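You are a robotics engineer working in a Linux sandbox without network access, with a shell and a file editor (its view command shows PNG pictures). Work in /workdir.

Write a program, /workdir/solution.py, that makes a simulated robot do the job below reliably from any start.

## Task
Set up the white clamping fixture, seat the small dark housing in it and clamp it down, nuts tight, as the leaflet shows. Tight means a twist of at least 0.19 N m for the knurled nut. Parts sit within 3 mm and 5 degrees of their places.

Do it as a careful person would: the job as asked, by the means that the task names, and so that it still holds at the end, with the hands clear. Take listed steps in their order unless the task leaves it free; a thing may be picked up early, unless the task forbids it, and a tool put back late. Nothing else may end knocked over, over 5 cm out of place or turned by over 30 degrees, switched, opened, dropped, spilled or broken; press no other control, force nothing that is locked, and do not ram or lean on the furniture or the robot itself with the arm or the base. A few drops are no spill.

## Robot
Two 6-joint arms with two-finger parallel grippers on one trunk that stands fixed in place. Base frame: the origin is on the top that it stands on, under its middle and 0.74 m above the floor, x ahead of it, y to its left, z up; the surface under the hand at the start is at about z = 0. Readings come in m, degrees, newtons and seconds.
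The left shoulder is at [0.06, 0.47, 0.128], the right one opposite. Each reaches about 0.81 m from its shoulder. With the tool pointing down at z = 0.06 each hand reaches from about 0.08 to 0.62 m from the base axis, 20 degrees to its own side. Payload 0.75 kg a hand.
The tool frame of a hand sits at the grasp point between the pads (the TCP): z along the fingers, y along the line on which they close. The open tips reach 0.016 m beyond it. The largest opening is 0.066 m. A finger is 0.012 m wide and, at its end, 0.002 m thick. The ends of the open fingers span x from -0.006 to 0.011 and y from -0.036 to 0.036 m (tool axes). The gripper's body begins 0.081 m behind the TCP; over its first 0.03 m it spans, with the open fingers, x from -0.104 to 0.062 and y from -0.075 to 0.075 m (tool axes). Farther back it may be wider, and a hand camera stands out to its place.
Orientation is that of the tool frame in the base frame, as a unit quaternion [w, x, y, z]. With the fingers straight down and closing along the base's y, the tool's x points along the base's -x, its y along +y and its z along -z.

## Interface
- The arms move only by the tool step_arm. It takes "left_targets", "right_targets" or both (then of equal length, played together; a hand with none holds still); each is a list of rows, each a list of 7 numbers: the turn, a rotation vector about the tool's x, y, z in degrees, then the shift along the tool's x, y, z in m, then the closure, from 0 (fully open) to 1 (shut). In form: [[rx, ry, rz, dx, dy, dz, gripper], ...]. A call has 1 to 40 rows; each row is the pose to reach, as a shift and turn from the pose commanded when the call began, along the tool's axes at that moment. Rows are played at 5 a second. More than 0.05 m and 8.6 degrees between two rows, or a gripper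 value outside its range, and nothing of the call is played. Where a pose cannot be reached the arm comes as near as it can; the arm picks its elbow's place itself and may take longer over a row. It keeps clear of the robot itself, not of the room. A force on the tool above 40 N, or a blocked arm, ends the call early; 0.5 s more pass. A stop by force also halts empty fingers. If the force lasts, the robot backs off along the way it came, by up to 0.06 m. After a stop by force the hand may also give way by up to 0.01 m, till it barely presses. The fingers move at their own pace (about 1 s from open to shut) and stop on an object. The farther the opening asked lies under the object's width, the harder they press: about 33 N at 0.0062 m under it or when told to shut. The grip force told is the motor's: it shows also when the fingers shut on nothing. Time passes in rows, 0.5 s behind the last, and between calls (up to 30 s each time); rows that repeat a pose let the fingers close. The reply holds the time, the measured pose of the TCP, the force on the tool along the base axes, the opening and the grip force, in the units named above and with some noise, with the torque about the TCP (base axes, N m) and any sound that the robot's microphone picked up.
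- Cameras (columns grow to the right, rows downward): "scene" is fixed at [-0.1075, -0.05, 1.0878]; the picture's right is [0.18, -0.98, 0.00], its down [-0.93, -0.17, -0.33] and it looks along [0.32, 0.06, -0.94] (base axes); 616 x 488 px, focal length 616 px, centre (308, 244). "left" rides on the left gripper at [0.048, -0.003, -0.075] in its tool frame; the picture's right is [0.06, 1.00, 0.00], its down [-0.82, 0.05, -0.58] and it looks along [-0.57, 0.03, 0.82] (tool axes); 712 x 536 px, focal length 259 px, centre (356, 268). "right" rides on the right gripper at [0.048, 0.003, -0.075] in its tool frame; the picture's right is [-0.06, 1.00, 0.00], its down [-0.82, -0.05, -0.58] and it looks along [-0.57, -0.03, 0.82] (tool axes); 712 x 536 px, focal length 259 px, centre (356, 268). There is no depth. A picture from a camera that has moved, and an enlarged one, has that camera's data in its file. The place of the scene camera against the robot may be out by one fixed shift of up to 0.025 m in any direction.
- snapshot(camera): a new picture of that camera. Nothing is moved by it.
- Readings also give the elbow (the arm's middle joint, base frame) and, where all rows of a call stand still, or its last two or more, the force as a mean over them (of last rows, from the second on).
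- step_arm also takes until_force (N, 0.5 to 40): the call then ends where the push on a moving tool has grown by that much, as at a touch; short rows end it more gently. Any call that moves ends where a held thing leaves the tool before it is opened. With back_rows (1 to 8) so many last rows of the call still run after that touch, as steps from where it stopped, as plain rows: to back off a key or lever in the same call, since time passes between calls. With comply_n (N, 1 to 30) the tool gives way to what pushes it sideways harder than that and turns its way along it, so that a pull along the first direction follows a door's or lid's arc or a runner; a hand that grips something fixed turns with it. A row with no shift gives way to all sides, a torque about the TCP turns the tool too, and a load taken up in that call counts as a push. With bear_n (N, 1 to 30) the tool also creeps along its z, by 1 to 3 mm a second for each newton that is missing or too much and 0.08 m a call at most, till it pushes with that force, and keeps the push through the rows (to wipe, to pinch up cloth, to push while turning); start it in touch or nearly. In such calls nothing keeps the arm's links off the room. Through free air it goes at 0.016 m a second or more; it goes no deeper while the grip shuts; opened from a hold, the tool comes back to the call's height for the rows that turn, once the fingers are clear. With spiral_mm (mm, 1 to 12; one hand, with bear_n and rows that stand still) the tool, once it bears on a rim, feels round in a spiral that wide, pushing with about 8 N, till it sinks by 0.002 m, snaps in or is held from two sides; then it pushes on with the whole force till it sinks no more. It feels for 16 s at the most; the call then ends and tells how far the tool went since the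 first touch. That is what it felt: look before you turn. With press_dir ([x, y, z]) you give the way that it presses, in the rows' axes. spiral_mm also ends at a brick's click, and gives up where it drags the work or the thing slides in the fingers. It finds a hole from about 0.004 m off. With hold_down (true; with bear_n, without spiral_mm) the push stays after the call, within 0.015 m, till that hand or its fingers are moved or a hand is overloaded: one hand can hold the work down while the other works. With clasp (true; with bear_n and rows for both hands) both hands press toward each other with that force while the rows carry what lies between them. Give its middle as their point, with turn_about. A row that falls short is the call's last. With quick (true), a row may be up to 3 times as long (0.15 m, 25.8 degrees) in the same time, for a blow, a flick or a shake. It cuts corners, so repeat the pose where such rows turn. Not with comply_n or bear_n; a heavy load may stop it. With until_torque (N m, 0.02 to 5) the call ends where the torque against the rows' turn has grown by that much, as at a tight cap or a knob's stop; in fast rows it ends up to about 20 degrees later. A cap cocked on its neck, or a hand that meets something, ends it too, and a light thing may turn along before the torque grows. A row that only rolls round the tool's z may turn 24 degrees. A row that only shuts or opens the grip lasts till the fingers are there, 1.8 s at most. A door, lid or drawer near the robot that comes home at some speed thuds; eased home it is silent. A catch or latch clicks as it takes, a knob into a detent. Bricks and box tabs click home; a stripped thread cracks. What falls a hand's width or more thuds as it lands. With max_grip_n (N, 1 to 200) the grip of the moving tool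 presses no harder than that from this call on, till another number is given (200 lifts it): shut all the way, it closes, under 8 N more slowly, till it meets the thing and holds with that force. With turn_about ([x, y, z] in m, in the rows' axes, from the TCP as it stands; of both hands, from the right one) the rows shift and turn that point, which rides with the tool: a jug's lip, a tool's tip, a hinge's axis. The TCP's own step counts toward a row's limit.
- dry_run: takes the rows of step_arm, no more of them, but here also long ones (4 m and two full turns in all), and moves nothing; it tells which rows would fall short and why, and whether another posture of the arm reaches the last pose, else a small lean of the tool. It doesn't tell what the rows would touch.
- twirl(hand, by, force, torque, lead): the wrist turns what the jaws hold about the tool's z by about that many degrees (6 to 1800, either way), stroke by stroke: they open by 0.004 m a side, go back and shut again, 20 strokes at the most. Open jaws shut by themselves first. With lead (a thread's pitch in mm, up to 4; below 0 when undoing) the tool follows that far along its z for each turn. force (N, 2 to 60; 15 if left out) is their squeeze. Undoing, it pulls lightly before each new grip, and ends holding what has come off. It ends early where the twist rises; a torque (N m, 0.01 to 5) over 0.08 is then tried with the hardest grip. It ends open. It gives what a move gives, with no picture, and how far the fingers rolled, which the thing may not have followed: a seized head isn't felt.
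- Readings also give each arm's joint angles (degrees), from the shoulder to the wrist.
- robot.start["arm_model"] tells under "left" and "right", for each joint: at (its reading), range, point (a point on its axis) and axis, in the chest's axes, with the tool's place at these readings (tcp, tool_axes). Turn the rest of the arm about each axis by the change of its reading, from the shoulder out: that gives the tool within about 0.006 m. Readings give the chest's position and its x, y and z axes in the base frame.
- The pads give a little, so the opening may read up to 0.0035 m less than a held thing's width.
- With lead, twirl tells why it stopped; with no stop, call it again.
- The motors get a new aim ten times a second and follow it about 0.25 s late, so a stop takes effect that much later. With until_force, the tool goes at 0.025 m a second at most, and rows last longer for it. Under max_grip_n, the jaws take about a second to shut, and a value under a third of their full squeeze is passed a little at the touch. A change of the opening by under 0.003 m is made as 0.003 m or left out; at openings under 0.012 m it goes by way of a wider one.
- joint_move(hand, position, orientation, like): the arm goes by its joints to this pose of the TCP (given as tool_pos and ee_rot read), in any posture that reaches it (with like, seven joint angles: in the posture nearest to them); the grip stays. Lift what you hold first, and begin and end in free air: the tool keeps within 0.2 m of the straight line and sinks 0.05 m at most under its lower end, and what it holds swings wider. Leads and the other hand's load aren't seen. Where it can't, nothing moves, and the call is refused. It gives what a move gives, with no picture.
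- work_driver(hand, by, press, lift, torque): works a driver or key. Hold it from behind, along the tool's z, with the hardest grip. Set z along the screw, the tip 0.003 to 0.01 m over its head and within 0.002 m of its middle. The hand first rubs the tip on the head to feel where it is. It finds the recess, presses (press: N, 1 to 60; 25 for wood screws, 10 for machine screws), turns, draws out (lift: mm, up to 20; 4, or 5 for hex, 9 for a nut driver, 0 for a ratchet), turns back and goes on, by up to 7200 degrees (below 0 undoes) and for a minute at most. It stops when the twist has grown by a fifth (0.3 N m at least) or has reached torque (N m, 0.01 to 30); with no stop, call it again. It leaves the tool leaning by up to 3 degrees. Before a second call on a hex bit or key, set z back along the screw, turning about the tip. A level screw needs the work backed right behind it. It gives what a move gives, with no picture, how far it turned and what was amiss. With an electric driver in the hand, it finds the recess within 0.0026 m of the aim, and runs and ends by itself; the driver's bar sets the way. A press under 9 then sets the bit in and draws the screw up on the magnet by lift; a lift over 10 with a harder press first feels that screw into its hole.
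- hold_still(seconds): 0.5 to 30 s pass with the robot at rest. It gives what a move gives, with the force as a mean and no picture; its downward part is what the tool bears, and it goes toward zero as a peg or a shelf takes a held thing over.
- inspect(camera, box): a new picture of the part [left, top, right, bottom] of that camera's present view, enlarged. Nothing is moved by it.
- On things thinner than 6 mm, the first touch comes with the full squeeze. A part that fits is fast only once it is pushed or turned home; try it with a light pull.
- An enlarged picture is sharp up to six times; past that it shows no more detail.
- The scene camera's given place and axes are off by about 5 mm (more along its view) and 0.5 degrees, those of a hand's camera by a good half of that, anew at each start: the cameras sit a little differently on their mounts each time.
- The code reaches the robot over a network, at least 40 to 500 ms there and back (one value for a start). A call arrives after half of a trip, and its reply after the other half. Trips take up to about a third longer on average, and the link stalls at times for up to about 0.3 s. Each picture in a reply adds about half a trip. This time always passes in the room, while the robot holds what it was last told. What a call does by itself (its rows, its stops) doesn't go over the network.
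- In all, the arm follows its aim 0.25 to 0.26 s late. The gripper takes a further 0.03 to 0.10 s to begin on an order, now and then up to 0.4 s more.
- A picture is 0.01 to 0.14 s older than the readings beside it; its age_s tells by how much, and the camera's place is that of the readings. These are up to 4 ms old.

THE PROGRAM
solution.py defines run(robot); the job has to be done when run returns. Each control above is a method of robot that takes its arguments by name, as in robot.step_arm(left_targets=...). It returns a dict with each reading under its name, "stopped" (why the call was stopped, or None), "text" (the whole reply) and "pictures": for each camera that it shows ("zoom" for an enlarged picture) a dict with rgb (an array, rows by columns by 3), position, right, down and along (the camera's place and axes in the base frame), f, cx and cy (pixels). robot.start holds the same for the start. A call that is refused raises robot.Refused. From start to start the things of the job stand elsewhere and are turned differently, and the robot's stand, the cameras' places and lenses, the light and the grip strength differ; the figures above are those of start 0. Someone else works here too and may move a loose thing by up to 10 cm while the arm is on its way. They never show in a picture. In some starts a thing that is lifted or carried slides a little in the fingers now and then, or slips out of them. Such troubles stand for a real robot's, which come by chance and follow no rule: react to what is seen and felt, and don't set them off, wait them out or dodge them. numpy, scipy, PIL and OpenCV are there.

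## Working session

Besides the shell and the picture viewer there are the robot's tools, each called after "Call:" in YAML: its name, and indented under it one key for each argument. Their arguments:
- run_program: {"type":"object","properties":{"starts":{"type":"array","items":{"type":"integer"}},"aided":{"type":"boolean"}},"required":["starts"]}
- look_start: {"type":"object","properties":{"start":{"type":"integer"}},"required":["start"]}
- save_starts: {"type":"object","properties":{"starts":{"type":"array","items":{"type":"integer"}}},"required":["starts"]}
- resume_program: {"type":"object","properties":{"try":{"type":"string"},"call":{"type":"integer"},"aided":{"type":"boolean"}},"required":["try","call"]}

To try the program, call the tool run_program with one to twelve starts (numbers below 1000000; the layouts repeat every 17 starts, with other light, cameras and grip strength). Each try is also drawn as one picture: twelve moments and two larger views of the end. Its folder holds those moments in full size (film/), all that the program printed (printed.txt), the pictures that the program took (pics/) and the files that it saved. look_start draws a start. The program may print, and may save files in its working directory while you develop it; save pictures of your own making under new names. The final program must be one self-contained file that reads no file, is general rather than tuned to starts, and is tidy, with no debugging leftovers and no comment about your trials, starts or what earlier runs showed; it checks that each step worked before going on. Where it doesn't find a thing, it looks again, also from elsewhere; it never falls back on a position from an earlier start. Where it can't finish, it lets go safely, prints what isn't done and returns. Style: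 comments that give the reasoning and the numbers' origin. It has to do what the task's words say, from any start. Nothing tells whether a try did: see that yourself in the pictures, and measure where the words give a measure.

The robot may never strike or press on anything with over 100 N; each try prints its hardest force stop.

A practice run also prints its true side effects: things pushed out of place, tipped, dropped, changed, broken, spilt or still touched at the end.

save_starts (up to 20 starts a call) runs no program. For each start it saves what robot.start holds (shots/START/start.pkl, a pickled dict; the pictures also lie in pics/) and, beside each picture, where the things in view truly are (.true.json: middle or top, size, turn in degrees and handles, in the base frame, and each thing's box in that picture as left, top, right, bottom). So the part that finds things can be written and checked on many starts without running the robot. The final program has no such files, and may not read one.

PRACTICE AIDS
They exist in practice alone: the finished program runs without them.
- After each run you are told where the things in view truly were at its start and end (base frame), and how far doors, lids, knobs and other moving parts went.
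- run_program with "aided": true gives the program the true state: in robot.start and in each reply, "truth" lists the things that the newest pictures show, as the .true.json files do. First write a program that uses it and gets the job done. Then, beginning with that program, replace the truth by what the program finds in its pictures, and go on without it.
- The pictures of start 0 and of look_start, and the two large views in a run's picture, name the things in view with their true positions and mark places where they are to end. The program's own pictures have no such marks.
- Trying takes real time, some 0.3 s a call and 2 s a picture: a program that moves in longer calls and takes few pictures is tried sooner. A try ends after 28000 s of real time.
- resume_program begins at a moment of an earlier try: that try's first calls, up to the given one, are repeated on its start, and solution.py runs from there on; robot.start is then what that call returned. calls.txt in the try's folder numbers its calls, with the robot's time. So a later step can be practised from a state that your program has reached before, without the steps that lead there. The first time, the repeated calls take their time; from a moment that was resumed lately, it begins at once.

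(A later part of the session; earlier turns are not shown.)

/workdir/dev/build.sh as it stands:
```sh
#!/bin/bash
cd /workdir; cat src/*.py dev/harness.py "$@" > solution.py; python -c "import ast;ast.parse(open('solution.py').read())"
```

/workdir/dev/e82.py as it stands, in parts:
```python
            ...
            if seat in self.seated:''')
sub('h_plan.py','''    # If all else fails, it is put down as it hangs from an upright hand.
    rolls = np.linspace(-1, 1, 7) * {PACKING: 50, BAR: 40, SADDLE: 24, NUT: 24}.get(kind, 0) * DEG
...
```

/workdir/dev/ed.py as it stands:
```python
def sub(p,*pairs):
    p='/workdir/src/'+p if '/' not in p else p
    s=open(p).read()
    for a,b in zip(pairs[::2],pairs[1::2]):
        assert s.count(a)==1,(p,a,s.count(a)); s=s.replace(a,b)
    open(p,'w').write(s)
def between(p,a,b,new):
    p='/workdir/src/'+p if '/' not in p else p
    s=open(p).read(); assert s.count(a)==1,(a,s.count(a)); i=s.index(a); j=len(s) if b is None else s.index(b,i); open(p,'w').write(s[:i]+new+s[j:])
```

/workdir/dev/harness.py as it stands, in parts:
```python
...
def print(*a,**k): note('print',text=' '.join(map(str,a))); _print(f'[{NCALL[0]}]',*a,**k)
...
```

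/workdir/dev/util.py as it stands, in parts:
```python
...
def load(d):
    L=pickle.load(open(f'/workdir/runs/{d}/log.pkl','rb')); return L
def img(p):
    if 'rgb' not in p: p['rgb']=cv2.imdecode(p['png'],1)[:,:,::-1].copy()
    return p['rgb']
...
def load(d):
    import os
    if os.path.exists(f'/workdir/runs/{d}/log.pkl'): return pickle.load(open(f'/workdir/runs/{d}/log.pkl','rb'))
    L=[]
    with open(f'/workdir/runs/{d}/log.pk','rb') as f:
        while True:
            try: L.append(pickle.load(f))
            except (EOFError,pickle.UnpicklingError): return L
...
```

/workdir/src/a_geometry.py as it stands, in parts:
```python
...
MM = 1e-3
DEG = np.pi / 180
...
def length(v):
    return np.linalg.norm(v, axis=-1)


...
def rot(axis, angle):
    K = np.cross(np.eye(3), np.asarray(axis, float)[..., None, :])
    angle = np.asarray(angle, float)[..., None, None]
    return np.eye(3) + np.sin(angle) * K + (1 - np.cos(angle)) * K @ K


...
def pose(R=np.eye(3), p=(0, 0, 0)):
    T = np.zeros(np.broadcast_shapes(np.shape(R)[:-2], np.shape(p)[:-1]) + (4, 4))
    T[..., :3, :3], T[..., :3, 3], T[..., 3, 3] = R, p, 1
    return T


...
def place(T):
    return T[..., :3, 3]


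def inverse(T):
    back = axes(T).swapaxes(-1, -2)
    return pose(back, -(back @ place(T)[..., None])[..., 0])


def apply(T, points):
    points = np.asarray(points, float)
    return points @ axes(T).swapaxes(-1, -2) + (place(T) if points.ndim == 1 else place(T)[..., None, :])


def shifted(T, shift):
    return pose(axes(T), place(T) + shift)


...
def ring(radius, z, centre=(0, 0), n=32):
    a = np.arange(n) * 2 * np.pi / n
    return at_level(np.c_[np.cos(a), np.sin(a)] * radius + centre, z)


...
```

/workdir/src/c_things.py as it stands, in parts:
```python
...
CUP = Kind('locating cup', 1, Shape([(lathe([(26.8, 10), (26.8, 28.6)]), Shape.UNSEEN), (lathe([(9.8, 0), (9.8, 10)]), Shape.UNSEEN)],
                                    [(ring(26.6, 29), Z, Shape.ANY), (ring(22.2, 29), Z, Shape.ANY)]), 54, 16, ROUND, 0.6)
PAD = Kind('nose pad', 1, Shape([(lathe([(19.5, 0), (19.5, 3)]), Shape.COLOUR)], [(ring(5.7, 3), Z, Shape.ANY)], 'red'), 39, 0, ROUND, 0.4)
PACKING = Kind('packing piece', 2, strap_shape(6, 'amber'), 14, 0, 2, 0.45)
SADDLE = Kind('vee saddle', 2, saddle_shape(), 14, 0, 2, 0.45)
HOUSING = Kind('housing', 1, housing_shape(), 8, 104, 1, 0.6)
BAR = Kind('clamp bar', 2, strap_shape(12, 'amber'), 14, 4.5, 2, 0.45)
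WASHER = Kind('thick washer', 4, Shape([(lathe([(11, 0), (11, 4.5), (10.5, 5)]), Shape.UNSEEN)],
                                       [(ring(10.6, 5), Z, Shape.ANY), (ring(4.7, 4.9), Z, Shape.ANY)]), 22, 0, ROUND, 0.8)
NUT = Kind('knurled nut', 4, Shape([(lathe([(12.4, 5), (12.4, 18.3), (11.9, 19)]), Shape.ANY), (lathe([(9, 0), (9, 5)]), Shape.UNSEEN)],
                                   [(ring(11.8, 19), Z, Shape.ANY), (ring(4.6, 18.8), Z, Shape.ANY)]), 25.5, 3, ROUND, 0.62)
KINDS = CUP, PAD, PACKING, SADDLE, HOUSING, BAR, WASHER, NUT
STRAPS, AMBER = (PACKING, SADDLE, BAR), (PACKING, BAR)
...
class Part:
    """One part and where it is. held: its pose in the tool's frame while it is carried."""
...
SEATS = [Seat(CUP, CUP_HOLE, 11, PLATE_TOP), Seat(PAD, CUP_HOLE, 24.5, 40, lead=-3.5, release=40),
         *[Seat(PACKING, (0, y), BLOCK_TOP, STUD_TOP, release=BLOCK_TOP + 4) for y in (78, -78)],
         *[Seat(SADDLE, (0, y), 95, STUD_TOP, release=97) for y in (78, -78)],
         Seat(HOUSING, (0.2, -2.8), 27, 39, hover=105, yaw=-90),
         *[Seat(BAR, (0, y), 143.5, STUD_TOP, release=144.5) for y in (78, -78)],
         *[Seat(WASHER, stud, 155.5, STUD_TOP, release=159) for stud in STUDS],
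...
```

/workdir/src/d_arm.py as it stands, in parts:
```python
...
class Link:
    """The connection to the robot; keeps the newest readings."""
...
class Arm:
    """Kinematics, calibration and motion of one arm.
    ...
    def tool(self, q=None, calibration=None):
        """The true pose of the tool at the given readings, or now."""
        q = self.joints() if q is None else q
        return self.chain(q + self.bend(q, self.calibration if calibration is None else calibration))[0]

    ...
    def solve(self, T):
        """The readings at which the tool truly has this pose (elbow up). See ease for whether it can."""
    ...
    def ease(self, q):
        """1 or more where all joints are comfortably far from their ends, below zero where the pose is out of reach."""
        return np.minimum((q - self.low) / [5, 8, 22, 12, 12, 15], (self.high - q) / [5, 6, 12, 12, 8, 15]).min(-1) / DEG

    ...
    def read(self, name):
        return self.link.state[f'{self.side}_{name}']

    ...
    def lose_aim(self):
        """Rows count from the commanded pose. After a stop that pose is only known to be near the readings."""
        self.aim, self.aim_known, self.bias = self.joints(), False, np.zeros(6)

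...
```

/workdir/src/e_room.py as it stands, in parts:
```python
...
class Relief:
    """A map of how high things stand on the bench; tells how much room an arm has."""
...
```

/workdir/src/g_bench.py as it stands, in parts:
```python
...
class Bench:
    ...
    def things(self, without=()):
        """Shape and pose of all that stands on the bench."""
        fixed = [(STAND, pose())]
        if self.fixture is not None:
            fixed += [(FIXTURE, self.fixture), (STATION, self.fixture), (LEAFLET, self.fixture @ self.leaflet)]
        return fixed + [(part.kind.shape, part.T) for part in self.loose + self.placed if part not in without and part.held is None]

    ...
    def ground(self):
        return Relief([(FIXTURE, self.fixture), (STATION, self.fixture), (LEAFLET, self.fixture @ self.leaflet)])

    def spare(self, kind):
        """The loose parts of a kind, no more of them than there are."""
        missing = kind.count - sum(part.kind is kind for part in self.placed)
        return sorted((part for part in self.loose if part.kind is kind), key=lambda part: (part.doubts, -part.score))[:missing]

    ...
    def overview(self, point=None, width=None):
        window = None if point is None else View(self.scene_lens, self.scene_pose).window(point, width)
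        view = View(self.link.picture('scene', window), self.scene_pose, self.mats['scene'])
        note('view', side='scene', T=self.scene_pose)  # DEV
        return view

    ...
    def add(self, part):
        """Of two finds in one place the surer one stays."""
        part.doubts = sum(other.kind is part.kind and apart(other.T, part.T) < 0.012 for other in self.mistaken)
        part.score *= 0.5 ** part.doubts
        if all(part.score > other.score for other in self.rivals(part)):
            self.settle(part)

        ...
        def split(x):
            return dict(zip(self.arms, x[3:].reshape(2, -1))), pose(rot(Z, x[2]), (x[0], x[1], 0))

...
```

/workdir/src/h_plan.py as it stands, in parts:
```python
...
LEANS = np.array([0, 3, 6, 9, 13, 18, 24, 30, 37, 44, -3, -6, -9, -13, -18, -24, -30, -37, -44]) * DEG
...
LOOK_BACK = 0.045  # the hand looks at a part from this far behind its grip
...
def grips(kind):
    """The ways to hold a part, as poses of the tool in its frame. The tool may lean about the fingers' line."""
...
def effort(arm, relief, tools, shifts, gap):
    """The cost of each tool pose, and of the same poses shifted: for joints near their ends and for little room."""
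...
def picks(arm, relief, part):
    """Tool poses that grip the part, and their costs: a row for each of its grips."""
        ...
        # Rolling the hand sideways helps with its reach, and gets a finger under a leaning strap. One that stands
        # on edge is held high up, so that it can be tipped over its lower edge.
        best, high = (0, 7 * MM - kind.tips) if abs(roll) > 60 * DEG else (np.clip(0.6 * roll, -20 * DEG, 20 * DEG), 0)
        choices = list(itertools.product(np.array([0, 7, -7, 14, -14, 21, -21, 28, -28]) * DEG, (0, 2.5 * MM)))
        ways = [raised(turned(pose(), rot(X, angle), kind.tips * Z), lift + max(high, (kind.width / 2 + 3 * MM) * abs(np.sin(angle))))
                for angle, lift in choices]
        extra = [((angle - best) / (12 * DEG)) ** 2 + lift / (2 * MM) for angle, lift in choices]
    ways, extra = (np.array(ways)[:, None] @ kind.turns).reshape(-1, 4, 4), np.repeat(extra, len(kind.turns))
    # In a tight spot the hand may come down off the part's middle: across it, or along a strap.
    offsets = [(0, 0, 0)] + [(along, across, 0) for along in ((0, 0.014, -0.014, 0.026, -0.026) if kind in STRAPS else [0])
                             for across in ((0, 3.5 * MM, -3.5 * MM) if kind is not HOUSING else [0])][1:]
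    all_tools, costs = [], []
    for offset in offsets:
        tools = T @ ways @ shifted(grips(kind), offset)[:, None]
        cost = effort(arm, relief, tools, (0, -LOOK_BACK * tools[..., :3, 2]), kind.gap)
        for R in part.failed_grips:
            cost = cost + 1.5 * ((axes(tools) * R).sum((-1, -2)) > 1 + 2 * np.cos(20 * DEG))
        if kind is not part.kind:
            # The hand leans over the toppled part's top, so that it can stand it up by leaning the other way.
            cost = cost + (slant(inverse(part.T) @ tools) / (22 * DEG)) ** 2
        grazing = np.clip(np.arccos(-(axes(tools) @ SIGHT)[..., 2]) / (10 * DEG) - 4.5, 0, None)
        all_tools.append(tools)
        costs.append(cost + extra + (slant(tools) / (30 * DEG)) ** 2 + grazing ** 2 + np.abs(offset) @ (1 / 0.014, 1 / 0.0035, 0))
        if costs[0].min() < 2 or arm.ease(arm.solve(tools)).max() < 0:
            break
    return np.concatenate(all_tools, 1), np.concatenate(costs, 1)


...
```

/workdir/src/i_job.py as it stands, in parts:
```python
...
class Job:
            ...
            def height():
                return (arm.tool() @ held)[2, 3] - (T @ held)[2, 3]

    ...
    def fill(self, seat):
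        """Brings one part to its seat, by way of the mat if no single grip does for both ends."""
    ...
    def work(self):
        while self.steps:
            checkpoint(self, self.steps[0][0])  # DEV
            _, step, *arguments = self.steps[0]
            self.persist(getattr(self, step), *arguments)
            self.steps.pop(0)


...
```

```bash
cd /workdir/dev; cat >> lib.py <<'E'
def state(d,n):
    import zlib,io
    L=load(d); st=L[0][2]
    for p in st['pictures'].values(): img(p)
    link=Link(types.SimpleNamespace(start=st)); link.state=[r for nm,k,r in L if r.get('n',0)<=n and 'left_tool_pos' in r][-1]
    class U(pickle.Unpickler):
        def find_class(self,m,nm): return globals()[nm] if nm in('Job','Bench','Arm','Part') else super().find_class(m,nm)
        def persistent_load(self,i):
            return {'kind':lambda:[k for k in KINDS if k.name==i[1]][0],'seat':lambda:SEATS[i[1]],'link':lambda:link,'class':lambda:globals()[i[1]]}[i[0]]()
    return U(io.BytesIO(zlib.decompress(open(f'/workdir/runs/{d}/state_{n}.pz','rb').read()))).load()
E
cat > t76.py <<'E'
from lib import *
job=state('033_start52',98); B=job.bench
pad=B.spare(PAD)[0]; pad.T=pose(p=(.230,-.209,.020)); rel=Relief(B.things(without=[pad]))
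print(apply(inverse(B.fixture),place(pad.T)))
for arm in B.arms:
    print(arm.side,picks(arm,rel,pad)[1].min())
    for gap in (.053,.047,.044):
      for off in (0,.004,-.004,.008,-.008):
        tools=pad.T@pose(rot(Z,np.arange(0,360,5)*DEG))@shifted(grips(PAD),(off,0,0))[:,None]
        c=effort(arm,rel,tools,(0,-LOOK_BACK*tools[...,:3,2]),gap)
        i=np.unravel_index(c.argmin(),c.shape)
        if np.isfinite(c.min()): print('  ',gap,off,np.isfinite(c).sum(),round(c.min(),2),LEANS[i[0]]/DEG,i[1]*5)
E
python t76.py
```

```text
[-0.039 -0.044  0.02 ]
left inf
right inf
   0.053 0.008 1 3.48 -18.0 175
   0.053 -0.008 2 1.91 18.0 355
   0.047 0.008 2 3.48 -18.0 175
   0.047 -0.008 2 3.41 18.0 355
   0.044 0.008 3 2.07 -18.0 170
   0.044 -0.008 4 1.91 18.0 355
```

```bash
cd /workdir/dev; cat > t77.py <<'E'
from lib import *
for d in sorted(glob.glob('/workdir/runs/02[3-7]*')+glob.glob('/workdir/runs/033*')):
    if 'left the tool' not in open(d+'/printed.txt').read(): continue
    d=d.split('/')[-1]; g=None; last=None
    for name,k,r in load(d):
        if name=='note:grip': g=k; t0=last['time']
        if 'time' in r: last=r
        if name=='step_arm' and 'left the' in (r['stopped'] or ''):
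            side='left' if 'left_targets' in k else 'right'; p=np.array(r[side+'_tool_pos'])
            print(d,r['n'],g['kind'][:16].ljust(16),'rise',round((p[2]-g['got'][2,3])*1000),'moved',round(length((p-place(g['got']))[:2])*1000),'row',r['stopped'].split()[3],'of',len(k[side+'_targets']),'t',round(r['time']-t0,1))
E
python t77.py
```

```text
023_start17 809 knurled nut      rise 68 moved 131 row 6 of 11 t 6.6
023_start20 106 nose pad         rise 39 moved 161 row 5 of 6 t 23.2
023_start23 122 packing piece    rise 136 moved 38 row 5 of 24 t 7.1
023_start23 245 vee saddle       rise 21 moved 581 row 30 of 32 t 12.5
023_start23 419 clamp bar        rise 29 moved 0 row 3 of 3 t 3.3
023_start23 470 clamp bar        rise 118 moved 1 row 5 of 6 t 15.5
023_start32 151 packing piece    rise 13 moved 6 row 6 of 7 t 1.5
027_start36 463 thick washer     rise 68 moved 202 row 12 of 17 t 7.2
027_start36 643 knurled nut      rise 67 moved 123 row 6 of 11 t 6.8
027_start36 665 knurled nut      rise 63 moved 168 row 7 of 12 t 7.2
027_start38 852 knurled nut      rise 165 moved 270 row 2 of 2 t 388.5
027_start40 327 housing          rise 40 moved 4 row 6 of 6 t 3.8
027_start41 197 packing piece    rise 170 moved 61 row 7 of 15 t 6.7
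027_start41 221 packing piece    rise 171 moved 70 row 7 of 15 t 6.6
027_start41 709 knurled nut      rise 149 moved 13 row 6 of 17 t 6.3
027_start47 118 packing piece    rise 30 moved 3 row 3 of 3 t 3.4
027_start50 322 clamp bar        rise 17 moved 10 row 7 of 7 t 1.9
033_start52 124 nose pad         rise 59 moved 279 row 29 of 32 t 11.7
033_start53 49 locating cup     rise 14 moved 5 row 7 of 7 t 2.3
033_start53 629 knurled nut      rise 181 moved 50 row 8 of 22 t 6.1
033_start58 214 packing piece    rise 135 moved 13 row 4 of 15 t 5.6
033_start58 609 knurled nut      rise 145 moved 10 row 5 of 19 t 5.3
033_start58 634 knurled nut      rise 14 moved 7 row 6 of 7 t 1.5
```

```bash
cd /workdir/dev; cat > e_tmp.py <<'E'
from ed import *
between('h_plan.py','    # In a tight spot the hand may come down off','        cost = effort(arm, relief, tools, (0, -LOOK_BACK','''    # In a tight spot the hand may come down off the part's middle, along it or across it; and between a round part's turns.
    alongs = np.array([0, 1, -1]) * min(0.22 * kind.width, 8 * MM) if kind.round else (0, 0.014, -0.014, 0.026, -0.026) if kind in STRAPS else [0]
    offsets = itertools.product((0, 5 * DEG, -5 * DEG) if kind.round else [0], alongs, [0] if kind is HOUSING else (0, 3.5 * MM, -3.5 * MM))
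    all_tools, costs = [], []
    for turn, along, across in offsets:
        tools = T @ pose(rot(Z, turn)) @ ways @ shifted(grips(kind), (along, across, 0))[:, None]
''')
sub('h_plan.py',' + np.abs(offset) @ (1 / 0.014, 1 / 0.0035, 0))',' + abs(along) / 0.014 + abs(across) / 0.0035)',
'''        if costs[0].min() < 2 or arm.ease(arm.solve(tools)).max() < 0:
''','''        if costs[0].min() < 2 or arm.ease(arm.solve(tools)).max() < 0 or kind.round and across < 0 and np.isfinite(np.min(costs)):
''')
E
python e_tmp.py; cat > t76.py <<'E'
from lib import *
from multiprocessing import Pool
d,n,kind=sys.argv[1],int(sys.argv[2]),{k.name.split()[-1]:k for k in KINDS}[sys.argv[3]]
job=state(d,n); B=job.bench; B.loose=B.spare(HOUSING)
rel=Relief(B.things()); low=B.ground()
def one(xy):
    p=apply(B.fixture,np.r_[xy,0]*MM); rim=ring(kind.width/2,0,n=12)*[1,1,0]+p
    hs=[low.height(r) for r in rim]+[low.height(p)]
    if max(hs)-min(hs)>.003 or max(hs)>.025 or any(length((p-place(q.T))[:2])<kind.width/2+(.027 if q.kind is CUP else .022) for q in B.placed+B.loose if q.kind in (CUP,HOUSING)): return '#'
    part=Part(kind,pose(p=p+max(hs)*Z)); c=min(picks(arm,rel,part)[1].min() for arm in B.arms)
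    return 'X' if not np.isfinite(c) else str(int(min(c,9)))
ys=range(150,-240,-13); xs=range(130,-120,-13)
t=time.time()
with Pool(2) as P: R=P.map(one,[(x,y) for x in xs for y in ys],4)
for i,x in enumerate(xs): print('%4d'%x,' '.join(R[i*len(ys):(i+1)*len(ys)]))
print(time.time()-t)
E
python t76.py 033_start52 98 pad
```

```text
 130 # # # # # # # # # # # # # # # # # # 0 0 0 0 0 0 0 0 0 0 0 0
 117 # 0 0 0 0 0 0 0 0 0 # # # # # # # # 1 0 0 0 0 0 0 0 0 0 0 0
 104 # # 0 0 0 0 0 0 0 0 0 0 0 0 0 0 0 0 1 1 0 0 0 0 0 0 0 0 0 0
  91 # # 0 0 0 2 1 0 # # # # # # # # 0 2 1 1 0 0 1 1 1 0 0 0 0 0
  78 # # # # # # # # # # # # # # # # # # # # # # # # # # # # # #
  65 # # # # # # # # # # # # # # # # # # # # # # # # # # # # # #
  52 # # # # # # # # 1 0 0 0 0 0 0 0 # # # # # # # # # # # # # #
  39 # # # # # # # # 1 1 0 0 0 0 1 1 # # # # X X X X 9 X X # # #
  26 0 # # # # # # # 1 6 # # # # # 5 # # # # X X X # # # X 4 # #
  13 0 # # # # # # # 4 # # # # # # # # # # # X X # # # # # 3 # #
   0 0 # # # # # # # 2 # # # # # # # # # # # X # # # # # # 5 # #
 -13 0 # # # # # # # 4 # # # # # # # # # # # X # # # # # # # # #
 -26 0 # # # # # # # 4 # # # # # # # # # # # X # # # # # # 4 # #
 -39 0 # # # # # # # 2 1 # # # # # 4 # # # # X X # # # # # # # #
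 -52 0 # # # # # # # # # # # # # # # 1 # # # # # # # # # # # # #
 -65 0 # # # # # # # # # # # # # # # # # # # # # # # # # # # # #
 -78 0 # # # # # # # # # # # # # # # # # # # # # # # # # # # # #
 -91 0 0 0 0 0 1 1 0 0 0 0 0 0 0 0 0 # # # 4 4 3 3 5 X X X X X X
-104 0 0 0 0 0 0 0 0 0 0 0 0 0 0 0 0 0 0 0 0 1 1 2 5 X X X X X X
-117 0 0 0 0 0 0 0 0 0 0 0 0 0 0 0 0 0 0 0 0 0 1 2 3 6 X X X X X
55.77674460411072
```

```bash
cd /workdir; cat > dev/x23.py <<'E'


# practice only: opens the hand at random points of a carry, to exercise the recovery
_play=Arm.play
DROP={'rows':None,'rng':None,'done':set()}
def _dropping(self,aims,gap=None,**o):
    if self.part is None or DROP['rows'] is None or gap is not None: return _play(self,aims,gap,**o)
    if len(aims)-2<=DROP['rows']:
        DROP['rows']-=len(aims)-2; return _play(self,aims,gap,**o)
    k=DROP['rows']; DROP['rows']=None; now=(1-self.closure)*self.OPENING; g0=self.gap
    _play(self,aims[:k+2],[now]*k+[min(g0+.006,.066)]*2); _play(self,[self.aim],0)
    print('DROP',self.part.kind.name,np.round(place(self.tool()),3)); self.lose_aim()
    return 'the held thing left the tool'
Arm.play=_dropping
_pick,_feed,_fill=Job.pick,Job.feed_in,Job.fill
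def _pick2(self,arm,part,onward):
    _pick(self,arm,part,onward)
    key=len(self.steps); r=DROP['rng']
    if key not in DROP['done']:
        DROP['done'].add(key)
        p={CUP:.8,PAD:.7,HOUSING:0,SADDLE:.5,PACKING:.35,BAR:.35,WASHER:.3,NUT:.5}[part.kind]
        if r.random()<p: DROP['rows']=int(r.integers(0,9) if r.random()<.7 else r.integers(9,22))
def _feed2(self,*a): DROP['rows']=None; return _feed(self,*a)
Job.pick,Job.feed_in=_pick2,_feed2
Job.screw_on=lambda self,seat:self.fill(seat)
_persist=Job.persist
Job.persist=lambda self,step,*a,tries=4:_persist(self,step,*a,tries=tries)
def _run(robot):
    DROP['rng']=np.random.default_rng(int(abs(robot.start['left_tool_pos'][0]*1e4)+abs(robot.start['right_tool_pos'][1]*1e5)))
    job=Job(robot); job.steps=job.steps[:-2]
    try: job.work()
    except Trouble as t:
        print('FAILED',t); job.bench.overview()
E
dev/build.sh dev/x23.py
```

```text
(no output)
```

Call:
run_program:
  starts: [1020,1021,1022,1023,1024,1025,1026,1027]
  aided: true

```text
start 1020: the program ran to its end; ended at 1990 s after 914 calls; force stops 0; side effects: none; picture: runs/034_start1020/film.png
truly, at the start (base frame, m): locating cup middle [0.271, 0.327, 0.015], turned 95.0 degrees; nose pad middle [0.4, 0.095, 0.024], turned -90.0 degrees; small axle housing middle [0.309, -0.322, 0.068], turned 0.0 degrees; brass packing piece middle [0.189, -0.07, 0.003], turned -98.0 degrees; vee saddle middle [0.077, 0.241, 0.012], turned 179.0 degrees; clamp bar middle [0.449, -0.327, 0.006], turned 39.0 degrees; brass packing piece middle [0.273, 0.108, 0.008], turned -107.0 degrees; vee saddle middle [0.184, 0.217, 0.012], turned 9.0 degrees; clamp bar middle [0.122, -0.142, 0.006], turned -57.0 degrees; thick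 washer middle [0.066, -0.043, 0.003], turned -148.0 degrees; thick washer middle [0.167, 0.138, 0.003], turned -97.0 degrees; thick washer middle [0.226, -0.017, 0.003], turned -70.0 degrees; thick washer middle [0.129, 0.008, 0.003], turned -179.0 degrees; knurled nut middle [0.409, -0.057, 0.01], turned 175.0 degrees; knurled nut middle [0.08, 0.026, 0.01], turned -115.0 degrees; knurled nut middle [0.176, -0.374, 0.01], turned -140.0 degrees
truly, at the end (base frame, m): locating cup middle [0.312, -0.169, 0.026], turned -161.0 degrees; nose pad middle [0.312, -0.169, 0.025], turned 22.0 degrees; small axle housing middle [0.32, -0.163, 0.087], turned -90.0 degrees; brass packing piece middle [0.32, -0.083, 0.092], turned -90.0 degrees; vee saddle middle [0.32, -0.239, 0.107], turned 90.0 degrees; clamp bar middle [0.32, -0.083, 0.149], turned 90.0 degrees; brass packing piece middle [0.32, -0.239, 0.092], turned -90.0 degrees; vee saddle middle [0.319, -0.083, 0.107], turned 90.0 degrees; clamp bar middle [0.32, -0.239, 0.15], turned -90.0 degrees; thick washer middle [0.29, -0.239, 0.157], turned 131.0 degrees; thick washer middle [0.291, -0.083, 0.159], turned -113.0 degrees; thick washer middle [0.349, -0.083, 0.157], turned -145.0 degrees; thick washer middle [0.349, -0.239, 0.16], turned 98.0 degrees; knurled nut middle [0.291, -0.083, 0.178], turned -130.0 degrees; knurled nut middle [0.349, -0.239, 0.178], turned -142.0 degrees; knurled nut middle [0.349, -0.083, 0.178], turned -144.0 degrees
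[51] DROP locating cup [0.288 0.27  0.094]
[51] Trying again: the locating cup slipped out of the hand (the held thing left the tool).
[118] DROP nose pad [ 0.46  -0.03   0.212]
[118] Trying again: the nose pad slipped out of the hand (the held thing left the tool).
[180] DROP packing piece [ 0.255 -0.074  0.206]
[180] Trying again: the packing piece slipped out of the hand (the held thing left the tool).
[264] DROP vee saddle [0.198 0.176 0.091]
[264] Trying again: the vee saddle slipped out of the hand (the held thing left the tool).
[332] DROP vee saddle [0.22  0.059 0.022]
[332] Trying again: the vee saddle slipped out of the hand (the held thing left the tool).
[406] DROP clamp bar [ 0.45  -0.335  0.129]
[406] Trying again: the clamp bar slipped out of the hand (the held thing left the tool).
[452] DROP clamp bar [ 0.203 -0.164  0.235]
[452] Trying again: the clamp bar slipped out of the hand (the held thing left the tool).
[528] DROP thick washer [ 0.229 -0.02   0.097]
[528] Trying again: the thick washer slipped out of the hand (the held thing left the tool).
[570] DROP thick washer [0.138 0.001 0.13 ]
[570] Trying again: the thick washer slipped out of the hand (the held thing left the tool).
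[643] Trying again: the thick washer has turned in the fingers.
[730] DROP knurled nut [ 0.226 -0.234  0.183]
[730] Trying again: the knurled nut slipped out of the hand (the held thing left the tool).
[766] Trying again: no free way for the arm.
[779] DROP knurled nut [ 0.402 -0.062  0.243]
[779] Trying again: the knurled nut slipped out of the hand (the held thing left the tool).
[891] DROP knurled nut [ 0.123 -0.313  0.068]
[891] Trying again: the knurled nut slipped out of the hand (the held thing left the tool).
[903] Trying again: no way to bring a knurled nut to its place.
[903] Trying again: no way to bring a knurled nut to its place.
[913] FAILED no way to bring a knurled nut to its place

start 1021: the program ran to its end; ended at 1646 s after 857 calls; force stops 0; side effects: none; picture: runs/034_start1021/film.png
truly, at the start (base frame, m): locating cup middle [0.113, 0.151, 0.015], turned 89.0 degrees; nose pad middle [0.35, 0.095, 0.024], turned -90.0 degrees; small axle housing middle [0.259, -0.322, 0.068], turned 0.0 degrees; brass packing piece middle [0.25, 0.019, 0.011], turned -105.0 degrees; vee saddle middle [0.236, 0.236, 0.012], turned 103.0 degrees; clamp bar middle [0.373, -0.186, 0.006], turned 1.0 degrees; brass packing piece middle [0.243, 0.085, 0.011], turned -87.0 degrees; vee saddle middle [0.025, 0.12, 0.012], turned 154.0 degrees; clamp bar middle [-0.002, -0.338, 0.006], turned -83.0 degrees; thick washer middle [0.101, 0.058, 0.003], turned 10.0 degrees; thick washer middle [0.248, 0.144, 0.003], turned 126.0 degrees; thick washer middle [0.121, -0.219, 0.003], turned -73.0 degrees; thick washer middle [0.151, -0.091, 0.003], turned -44.0 degrees; knurled nut middle [0.005, -0.129, 0.01], turned 161.0 degrees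; knurled nut middle [0.359, 0.197, 0.01], turned -126.0 degrees; knurled nut middle [0.152, -0.159, 0.01], turned 44.0 degrees
truly, at the end (base frame, m): locating cup middle [0.262, -0.169, 0.026], turned -77.0 degrees; small axle housing middle [0.27, -0.163, 0.087], turned -90.0 degrees; brass packing piece middle [0.27, -0.083, 0.092], turned -90.0 degrees; vee saddle middle [0.27, -0.084, 0.107], turned -90.0 degrees; clamp bar middle [0.27, -0.083, 0.149], turned 90.0 degrees; brass packing piece middle [0.27, -0.239, 0.092], turned -90.0 degrees; vee saddle middle [0.27, -0.239, 0.107], turned 90.0 degrees; clamp bar middle [0.27, -0.239, 0.15], turned -90.0 degrees; thick washer middle [0.24, -0.239, 0.157], turned -97.0 degrees; thick washer middle [0.298, -0.239, 0.16], turned 128.0 degrees; thick washer middle [0.298, -0.083, 0.159], turned -113.0 degrees; thick washer middle [0.241, -0.084, 0.156], turned -111.0 degrees; knurled nut middle [0.299, -0.239, 0.178], turned 123.0 degrees; knurled nut middle [0.284, 0.06, 0.012], turned -108.0 degrees; knurled nut middle [0.299, -0.083, 0.178], turned 20.0 degrees; knurled nut middle [0.241, -0.083, 0.178], turned -6.0 degrees
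[114] DROP nose pad [ 0.454 -0.35   0.184]
[114] Trying again: the nose pad slipped out of the hand (the held thing left the tool).
[275] DROP vee saddle [0.176 0.173 0.079]
[275] Trying again: the vee saddle slipped out of the hand (the held thing left the tool).
[290] Trying again: the vee saddle is not where it was seen.
[365] Trying again: the clamp bar slipped out of the hand (stopped in row 2 (right hand): the held thing left the tool; the commanded pose is now the measured one).
[555] DROP thick washer [ 0.138 -0.202  0.183]
[555] Trying again: the thick washer slipped out of the hand (the held thing left the tool).
[731] DROP knurled nut [0.289 0.031 0.06 ]
[731] Trying again: the knurled nut slipped out of the hand (the held thing left the tool).
[826] Trying again: the knurled nut is not where it was seen.
[841] Trying again: no way to bring a knurled nut to its place.
[843] Trying again: no way to bring a knurled nut to its place.
[856] FAILED no way to bring a knurled nut to its place

start 1022: the program ran to its end; ended at 1690 s after 928 calls; force stops 0; side effects: none; picture: runs/034_start1022/film.png
truly, at the start (base frame, m): locating cup middle [0.206, -0.048, 0.015], turned -134.0 degrees; nose pad middle [0.45, 0.095, 0.024], turned -90.0 degrees; small axle housing middle [0.359, -0.322, 0.068], turned 0.0 degrees; brass packing piece middle [0.373, 0.005, 0.007], turned -80.0 degrees; vee saddle middle [0.1, 0.056, 0.012], turned -26.0 degrees; clamp bar middle [0.171, -0.311, 0.006], turned -151.0 degrees; brass packing piece middle [0.372, 0.083, 0.01], turned -91.0 degrees; vee saddle middle [0.346, 0.195, 0.012], turned 172.0 degrees; clamp bar middle [0.246, -0.437, 0.006], turned -25.0 degrees; thick washer middle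 [0.486, 0.168, 0.003], turned 76.0 degrees; thick washer middle [0.086, -0.016, 0.003], turned -130.0 degrees; thick washer middle [0.231, -0.288, 0.003], turned -65.0 degrees; thick washer middle [0.154, 0.13, 0.003], turned 19.0 degrees; knurled nut middle [0.229, 0.201, 0.01], turned -18.0 degrees; knurled nut middle [0.257, -0.119, 0.01], turned 177.0 degrees; knurled nut middle [0.272, 0.124, 0.01], turned -98.0 degrees
truly, at the end (base frame, m): locating cup middle [0.362, -0.169, 0.026], turned 52.0 degrees; nose pad middle [0.361, -0.17, 0.025], turned -82.0 degrees; small axle housing middle [0.37, -0.163, 0.087], turned -90.0 degrees; brass packing piece middle [0.37, -0.083, 0.092], turned -90.0 degrees; vee saddle middle [0.37, -0.239, 0.107], turned -90.0 degrees; clamp bar middle [0.37, -0.083, 0.149], turned -90.0 degrees; brass packing piece middle [0.37, -0.239, 0.092], turned -90.0 degrees; vee saddle middle [0.37, -0.084, 0.107], turned 90.0 degrees; clamp bar middle [0.37, -0.239, 0.15], turned -90.0 degrees; thick washer middle [0.341, -0.083, 0.16], turned 99.0 degrees; thick washer middle [0.341, -0.239, 0.156], turned 83.0 degrees; thick washer middle [0.399, -0.084, 0.156], turned -154.0 degrees; thick washer middle [0.399, -0.239, 0.16], turned 21.0 degrees; knurled nut middle [0.399, -0.239, 0.178], turned -66.0 degrees; knurled nut middle [0.341, -0.083, 0.178], turned 158.0 degrees; knurled nut middle [0.341, -0.239, 0.178], turned 109.0 degrees
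[54] DROP locating cup [ 0.205 -0.048  0.208]
[54] Trying again: the locating cup slipped out of the hand (the held thing left the tool).
[137] DROP nose pad [0.27  0.032 0.085]
[137] Trying again: the nose pad slipped out of the hand (the held thing left the tool).
[162] Trying again: the fingers shut to 36 mm on the nose pad.
[204] DROP packing piece [0.384 0.013 0.093]
[204] Trying again: the packing piece slipped out of the hand (the held thing left the tool).
[226] Trying again: the packing piece slipped out of the hand (stopped in row 5 (right hand): the held thing left the tool; the commanded pose is now the measured one).
[291] Trying again: the fingers shut to 0 mm on the packing piece.
[307] DROP packing piece [0.256 0.009 0.025]
[307] Trying again: the packing piece slipped out of the hand (the held thing left the tool).
[355] DROP vee saddle [0.338 0.186 0.086]
[355] Trying again: the vee saddle slipped out of the hand (the held thing left the tool).
[513] DROP clamp bar [ 0.253 -0.435  0.183]
[513] Trying again: the clamp bar slipped out of the hand (the held thing left the tool).
[638] DROP thick washer [0.255 0.05  0.041]
[638] Trying again: the thick washer slipped out of the hand (the held thing left the tool).
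[684] DROP thick washer [ 0.181 -0.196  0.119]
[684] Trying again: the thick washer slipped out of the hand (the held thing left the tool).
[757] DROP knurled nut [ 0.326 -0.086  0.235]
[757] Trying again: the knurled nut slipped out of the hand (the held thing left the tool).
[807] DROP knurled nut [ 0.4   -0.072  0.23 ]
[807] Trying again: the knurled nut slipped out of the hand (the held thing left the tool).

start 1023: the program ran to its end; ended at 2214 s after 1192 calls; force stops 0; side effects: none; picture: runs/034_start1023/film.png
truly, at the start (base frame, m): locating cup middle [0.174, 0.196, 0.015], turned 34.0 degrees; nose pad middle [0.45, 0.195, 0.024], turned -90.0 degrees; small axle housing middle [0.374, -0.298, 0.06], turned -33.0 degrees; brass packing piece middle [0.342, 0.136, 0.011], turned -75.0 degrees; vee saddle middle [0.23, -0.028, 0.012], turned -122.0 degrees; clamp bar middle [0.172, 0.095, 0.006], turned 141.0 degrees; brass packing piece middle [0.325, 0.226, 0.003], turned -68.0 degrees; vee saddle middle [0.111, 0.291, 0.012], turned 19.0 degrees; clamp bar middle [0.245, -0.11, 0.006], turned -98.0 degrees; thick washer middle [0.376, 0.282, 0.003], turned 111.0 degrees; thick washer middle [0.499, 0.297, 0.003], turned -152.0 degrees; thick washer middle [0.387, 0.077, 0.003], turned 4.0 degrees; thick washer middle [0.429, 0.307, 0.003], turned -132.0 degrees; knurled nut middle [0.229, -0.204, 0.01], turned 18.0 degrees; knurled nut middle [0.179, -0.18, 0.01], turned 179.0 degrees; knurled nut middle [0.212, -0.316, 0.01], turned 67.0 degrees
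truly, at the end (base frame, m): locating cup middle [0.362, -0.069, 0.026], turned -108.0 degrees; nose pad middle [0.361, -0.069, 0.025], turned 157.0 degrees; small axle housing middle [0.37, -0.063, 0.087], turned -90.0 degrees; brass packing piece middle [0.369, 0.017, 0.092], turned -90.0 degrees; vee saddle middle [0.37, 0.017, 0.107], turned 90.0 degrees; clamp bar middle [0.37, 0.017, 0.149], turned -90.0 degrees; brass packing piece middle [0.37, -0.139, 0.092], turned -90.0 degrees; vee saddle middle [0.37, -0.139, 0.107], turned -90.0 degrees; clamp bar middle [0.37, -0.139, 0.15], turned -90.0 degrees; thick washer middle [0.4, 0.017, 0.157], turned -65.0 degrees; thick washer middle [0.399, -0.139, 0.161], turned 79.0 degrees; thick washer middle [0.341, -0.139, 0.156], turned 4.0 degrees; thick washer middle [0.342, 0.017, 0.159], turned -79.0 degrees; knurled nut middle [0.399, 0.017, 0.178], turned 11.0 degrees; knurled nut middle [0.341, -0.139, 0.168], turned -81.0 degrees; knurled nut middle [0.399, -0.139, 0.178], turned 137.0 degrees
[54] DROP locating cup [0.213 0.121 0.222]
[54] Trying again: the locating cup slipped out of the hand (the held thing left the tool).
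[108] Trying again: the locating cup slipped out of the hand (stopped in row 6 (right hand): the held thing left the tool; the commanded pose is now the measured one).
[158] DROP nose pad [0.343 0.108 0.086]
[158] Trying again: the nose pad slipped out of the hand (the held thing left the tool).
[230] DROP packing piece [0.348 0.134 0.208]
[230] Trying again: the packing piece slipped out of the hand (the held thing left the tool).
[417] DROP clamp bar [0.176 0.108 0.07 ]
[417] Trying again: the clamp bar slipped out of the hand (the held thing left the tool).
[491] Trying again: the thick washer has turned in the fingers.
[567] DROP thick washer [0.435 0.292 0.153]
[567] Trying again: the thick washer slipped out of the hand (the held thing left the tool).
[665] DROP thick washer [0.37  0.079 0.144]
[665] Trying again: the thick washer slipped out of the hand (the held thing left the tool).
[734] DROP knurled nut [ 0.247 -0.234  0.141]
[734] Trying again: the knurled nut slipped out of the hand (the held thing left the tool).
[869] DROP knurled nut [ 0.21  -0.067  0.14 ]
[869] Trying again: the knurled nut slipped out of the hand (the held thing left the tool).
[941] DROP knurled nut [ 0.139 -0.296  0.028]
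[941] Trying again: the knurled nut slipped out of the hand (the held thing left the tool).
[1103] Trying again: no grip of the knurled nut suits its place.
[1155] Trying again: the knurled nut slipped out of the hand (stopped in row 3 (right hand): the held thing left the tool; the commanded pose is now the measured one).

start 1024: the program ran to its end; ended at 1543 s after 744 calls; force stops 0; side effects: none; picture: runs/034_start1024/film.png
truly, at the start (base frame, m): locating cup middle [0.243, -0.055, 0.015], turned 127.0 degrees; nose pad middle [0.45, 0.145, 0.024], turned -90.0 degrees; small axle housing middle [0.359, -0.272, 0.068], turned 0.0 degrees; brass packing piece middle [0.352, 0.095, 0.011], turned -89.0 degrees; vee saddle middle [0.476, -0.153, 0.012], turned 160.0 degrees; clamp bar middle [0.203, -0.198, 0.006], turned 162.0 degrees; brass packing piece middle [0.302, 0.142, 0.008], turned -99.0 degrees; vee saddle middle [0.402, 0.23, 0.012], turned 31.0 degrees; clamp bar middle [0.261, -0.158, 0.006], turned 18.0 degrees; thick washer middle [0.273, 0.031, 0.003], turned 60.0 degrees; thick washer middle [0.402, 0.049, 0.003], turned 29.0 degrees; thick washer middle [0.173, 0.193, 0.003], turned -146.0 degrees; thick washer middle [0.167, 0.011, 0.003], turned -165.0 degrees; knurled nut middle [0.48, -0.004, 0.01], turned -71.0 degrees; knurled nut middle [0.09, 0.079, 0.01], turned 124.0 degrees; knurled nut middle [0.296, 0.197, 0.01], turned -37.0 degrees
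truly, at the end (base frame, m): locating cup middle [0.362, -0.12, 0.026], turned -144.0 degrees; small axle housing middle [0.37, -0.114, 0.087], turned -90.0 degrees; brass packing piece middle [0.37, -0.033, 0.092], turned -90.0 degrees; vee saddle middle [0.37, -0.033, 0.107], turned 90.0 degrees; clamp bar middle [0.37, -0.033, 0.149], turned 90.0 degrees; brass packing piece middle [0.37, -0.189, 0.092], turned -90.0 degrees; vee saddle middle [0.371, -0.189, 0.107], turned -90.0 degrees; clamp bar middle [0.37, -0.189, 0.15], turned 90.0 degrees; thick washer middle [0.34, -0.189, 0.157], turned 15.0 degrees; thick washer middle [0.398, -0.189, 0.16], turned -130.0 degrees; thick washer middle [0.341, -0.033, 0.155], turned 125.0 degrees; knurled nut middle [0.399, -0.189, 0.178], turned -114.0 degrees; knurled nut middle [0.059, 0.167, 0.012], turned -161.0 degrees; knurled nut middle [0.341, -0.033, 0.178], turned -70.0 degrees; knurled nut middle [0.399, -0.033, 0.178], turned -172.0 degrees; pinion gear middle [0.345, -0.471, 0.024], turned 180.0 degrees
[87] DROP nose pad [0.221 0.087 0.023]
[87] Trying again: the nose pad slipped out of the hand (the held thing left the tool).
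[308] DROP clamp bar [ 0.258 -0.163  0.175]
[308] Trying again: the clamp bar slipped out of the hand (the held thing left the tool).
[345] Trying again: the clamp bar slipped out of the hand (stopped in row 3 (right hand): the held thing left the tool; the commanded pose is now the measured one).
[360] Trying again: the clamp bar is not where it was seen.
[687] DROP knurled nut [0.169 0.062 0.088]
[687] Trying again: the knurled nut slipped out of the hand (the held thing left the tool).
[699] Trying again: no way to bring a knurled nut to its place.
[712] Trying again: no way to bring a knurled nut to its place.
[743] FAILED no way to bring a knurled nut to its place

start 1025: the program ran to its end; ended at 1665 s after 849 calls; force stops 0; side effects: none; picture: runs/034_start1025/film.png
truly, at the start (base frame, m): locating cup middle [0.224, 0.228, 0.015], turned -108.0 degrees; nose pad middle [0.45, 0.145, 0.024], turned -90.0 degrees; small axle housing middle [0.359, -0.272, 0.068], turned 0.0 degrees; brass packing piece middle [0.352, 0.077, 0.011], turned -80.0 degrees; vee saddle middle [0.43, 0.245, 0.012], turned -89.0 degrees; clamp bar middle [0.121, -0.285, 0.006], turned -106.0 degrees; brass packing piece middle [0.345, 0.159, 0.007], turned -85.0 degrees; vee saddle middle [0.153, 0.127, 0.012], turned -139.0 degrees; clamp bar middle [0.248, -0.107, 0.006], turned -169.0 degrees; thick washer middle [0.24, 0.053, 0.003], turned 94.0 degrees; thick washer middle [0.313, 0.293, 0.003], turned 9.0 degrees; thick washer middle [0.234, -0.021, 0.003], turned 64.0 degrees; thick washer middle [0.187, 0.34, 0.003], turned 0.0 degrees; knurled nut middle [0.117, -0.175, 0.01], turned 75.0 degrees; knurled nut middle [0.476, -0.181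, 0.01], turned 152.0 degrees; knurled nut middle [0.496, -0.089, 0.01], turned 42.0 degrees
truly, at the end (base frame, m): locating cup middle [0.362, -0.12, 0.026], turned -96.0 degrees; nose pad middle [0.362, -0.12, 0.025], turned 157.0 degrees; small axle housing middle [0.37, -0.113, 0.087], turned -90.0 degrees; brass packing piece middle [0.37, -0.189, 0.092], turned 90.0 degrees; vee saddle middle [0.37, -0.033, 0.107], turned 90.0 degrees; clamp bar middle [0.37, -0.033, 0.149], turned 90.0 degrees; brass packing piece middle [0.371, -0.033, 0.092], turned -90.0 degrees; vee saddle middle [0.37, -0.189, 0.107], turned 90.0 degrees; clamp bar middle [0.37, -0.189, 0.15], turned 90.0 degrees; thick washer middle [0.342, -0.033, 0.16], turned 81.0 degrees; thick washer middle [0.34, -0.189, 0.156], turned -59.0 degrees; thick washer middle [0.399, -0.033, 0.156], turned -133.0 degrees; thick washer middle [0.398, -0.189, 0.16], turned -7.0 degrees; knurled nut middle [0.399, -0.033, 0.178], turned -45.0 degrees; knurled nut middle [0.341, -0.033, 0.178], turned 93.0 degrees; knurled nut middle [0.498, 0.154, 0.012], turned -178.0 degrees
[52] DROP locating cup [0.261 0.126 0.1  ]
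[52] Trying again: the locating cup slipped out of the hand (the held thing left the tool).
[118] DROP nose pad [0.287 0.11  0.086]
[118] Trying again: the nose pad slipped out of the hand (the held thing left the tool).
[141] Trying again: the fingers do not get down beside the nose pad.
[204] DROP packing piece [0.372 0.031 0.199]
[204] Trying again: the packing piece slipped out of the hand (the held thing left the tool).
[311] DROP vee saddle [0.431 0.217 0.116]
[311] Trying again: the vee saddle slipped out of the hand (the held thing left the tool).
[388] DROP vee saddle [0.212 0.098 0.031]
[388] Trying again: the vee saddle slipped out of the hand (the held thing left the tool).
[652] DROP knurled nut [ 0.276 -0.277  0.207]
[652] Trying again: the knurled nut slipped out of the hand (the held thing left the tool).
[724] DROP knurled nut [ 0.427 -0.168  0.207]
[724] Trying again: the knurled nut slipped out of the hand (the held thing left the tool).
[785] Trying again: no way to bring a knurled nut to its place.
[807] Trying again: the knurled nut is not where it was seen.
[832] Trying again: no way to bring a knurled nut to its place.
[848] FAILED no way to bring a knurled nut to its place

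start 1026: the program ran to its end; ended at 482 s after 257 calls; force stops 0; side effects: none; picture: runs/034_start1026/film.png
truly, at the start (base frame, m): locating cup middle [0.264, 0.277, 0.015], turned 113.0 degrees; nose pad middle [0.4, 0.145, 0.024], turned -90.0 degrees; small axle housing middle [0.309, -0.272, 0.068], turned 0.0 degrees; brass packing piece middle [0.286, 0.052, 0.003], turned -89.0 degrees; vee saddle middle [0.167, 0.117, 0.012], turned 11.0 degrees; clamp bar middle [0.084, -0.327, 0.006], turned 124.0 degrees; brass packing piece middle [0.303, 0.099, 0.011], turned -97.0 degrees; vee saddle middle [0.366, 0.249, 0.012], turned 97.0 degrees; clamp bar middle [0.112, -0.157, 0.006], turned -77.0 degrees; thick washer middle [0.091, 0.226, 0.003], turned -164.0 degrees; thick washer middle [0.212, -0.04, 0.003], turned -83.0 degrees; thick washer middle [0.202, 0.046, 0.003], turned -125.0 degrees; thick washer middle [0.029, 0.118, 0.003], turned 77.0 degrees; knurled nut middle [0.174, -0.278, 0.01], turned 45.0 degrees; knurled nut middle [0.237, 0.168, 0.01], turned -100.0 degrees; knurled nut middle [0.146, -0.034, 0.01], turned 163.0 degrees
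truly, at the end (base frame, m): locating cup middle [0.312, -0.12, 0.026], turned -60.0 degrees; nose pad middle [0.312, -0.119, 0.026], turned 85.0 degrees; small axle housing middle [0.309, -0.272, 0.068], turned 0.0 degrees; brass packing piece middle [0.321, -0.187, 0.168], turned -92.0 degrees; vee saddle middle [0.166, 0.106, 0.012], turned 18.0 degrees; clamp bar middle [0.084, -0.327, 0.006], turned 124.0 degrees; brass packing piece middle [0.32, -0.034, 0.092], turned -90.0 degrees; vee saddle middle [0.366, 0.249, 0.012], turned 97.0 degrees; clamp bar middle [0.112, -0.157, 0.006], turned -77.0 degrees; thick washer middle [0.091, 0.226, 0.003], turned -164.0 degrees; thick washer middle [0.212, -0.04, 0.003], turned -83.0 degrees; thick washer middle [0.202, 0.046, 0.003], turned -125.0 degrees; thick washer middle [0.029, 0.118, 0.003], turned 77.0 degrees; knurled nut middle [0.174, -0.278, 0.01], turned 45.0 degrees; knurled nut middle [0.237, 0.168, 0.01], turned -100.0 degrees; knurled nut middle [0.146, -0.034, 0.01], turned 163.0 degrees
[44] Trying again: the locating cup is not where it was seen.
[56] DROP locating cup [0.216 0.188 0.242]
[56] Trying again: the locating cup slipped out of the hand (the held thing left the tool).
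[103] DROP nose pad [0.322 0.11  0.107]
[103] Trying again: the nose pad slipped out of the hand (the held thing left the tool).
[213] Trying again: the packing piece is not in its place.
[227] Trying again: the packing piece is not where it was seen.
[251] Trying again: the packing piece is not where it was seen.
[256] FAILED the packing piece is not where it was seen

start 1027: the program ran to its end; ended at 1766 s after 872 calls; force stops 0; side effects: none; picture: runs/034_start1027/film.png
truly, at the start (base frame, m): locating cup middle [0.482, 0.022, 0.015], turned -147.0 degrees; nose pad middle [0.45, 0.195, 0.024], turned -90.0 degrees; small axle housing middle [0.359, -0.222, 0.068], turned 0.0 degrees; brass packing piece middle [0.372, 0.144, 0.01], turned -85.0 degrees; vee saddle middle [0.195, 0.128, 0.012], turned -164.0 degrees; clamp bar middle [0.197, -0.354, 0.006], turned 88.0 degrees; brass packing piece middle [0.277, 0.207, 0.003], turned -69.0 degrees; vee saddle middle [0.229, 0.329, 0.012], turned -142.0 degrees; clamp bar middle [0.179, -0.249, 0.006], turned -81.0 degrees; thick washer middle [0.416, 0.271, 0.003], turned -176.0 degrees; thick washer middle [0.285, 0.095, 0.003], turned -128.0 degrees; thick washer middle [0.239, -0.055, 0.003], turned -90.0 degrees; thick washer middle [0.135, 0.215, 0.003], turned -30.0 degrees; knurled nut middle [0.48, -0.072, 0.01], turned -136.0 degrees; knurled nut middle [0.497, -0.219, 0.01], turned 105.0 degrees; knurled nut middle [0.177, -0.16, 0.01], turned 43.0 degrees
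truly, at the end (base frame, m): locating cup middle [0.362, -0.069, 0.026], turned -165.0 degrees; small axle housing middle [0.37, -0.063, 0.087], turned -90.0 degrees; brass packing piece middle [0.37, -0.139, 0.092], turned 90.0 degrees; vee saddle middle [0.37, 0.017, 0.107], turned 90.0 degrees; clamp bar middle [0.37, -0.139, 0.15], turned 90.0 degrees; brass packing piece middle [0.37, 0.016, 0.092], turned -90.0 degrees; vee saddle middle [0.369, -0.139, 0.107], turned 90.0 degrees; clamp bar middle [0.37, 0.017, 0.15], turned -91.0 degrees; thick washer middle [0.341, -0.139, 0.161], turned -112.0 degrees; thick washer middle [0.34, 0.017, 0.157], turned -158.0 degrees; thick washer middle [0.398, 0.016, 0.159], turned -147.0 degrees; knurled nut middle [0.341, 0.017, 0.178], turned 167.0 degrees; knurled nut middle [0.399, 0.017, 0.178], turned 54.0 degrees; knurled nut middle [0.399, -0.139, 0.168], turned -64.0 degrees; side gear middle [0.26, -0.51, 0.012], turned -90.0 degrees; dowel middle [0.36, -0.535, 0.016], turned -90.0 degrees
[65] DROP locating cup [0.481 0.027 0.112]
[65] Trying again: the locating cup slipped out of the hand (the held thing left the tool).
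[115] DROP nose pad [0.447 0.183 0.21 ]
[115] Trying again: the nose pad slipped out of the hand (the held thing left the tool).
[468] DROP thick washer [0.436 0.246 0.179]
[468] Trying again: the thick washer slipped out of the hand (the held thing left the tool).
[493] Trying again: the thick washer has turned in the fingers.
[515] Trying again: the thick washer has turned in the fingers.
[659] DROP knurled nut [0.392 0.027 0.215]
[659] Trying again: the knurled nut slipped out of the hand (the held thing left the tool).
[732] DROP knurled nut [ 0.4   -0.038  0.238]
[732] Trying again: the knurled nut slipped out of the hand (the held thing left the tool).
[787] DROP knurled nut [ 0.258 -0.067  0.101]
[787] Trying again: the knurled nut slipped out of the hand (the held thing left the tool).
[843] Trying again: no way to bring a knurled nut to its place.
[856] Trying again: no way to bring a knurled nut to its place.
[858] Trying again: no way to bring a knurled nut to its place.
[871] FAILED no way to bring a knurled nut to its place
```

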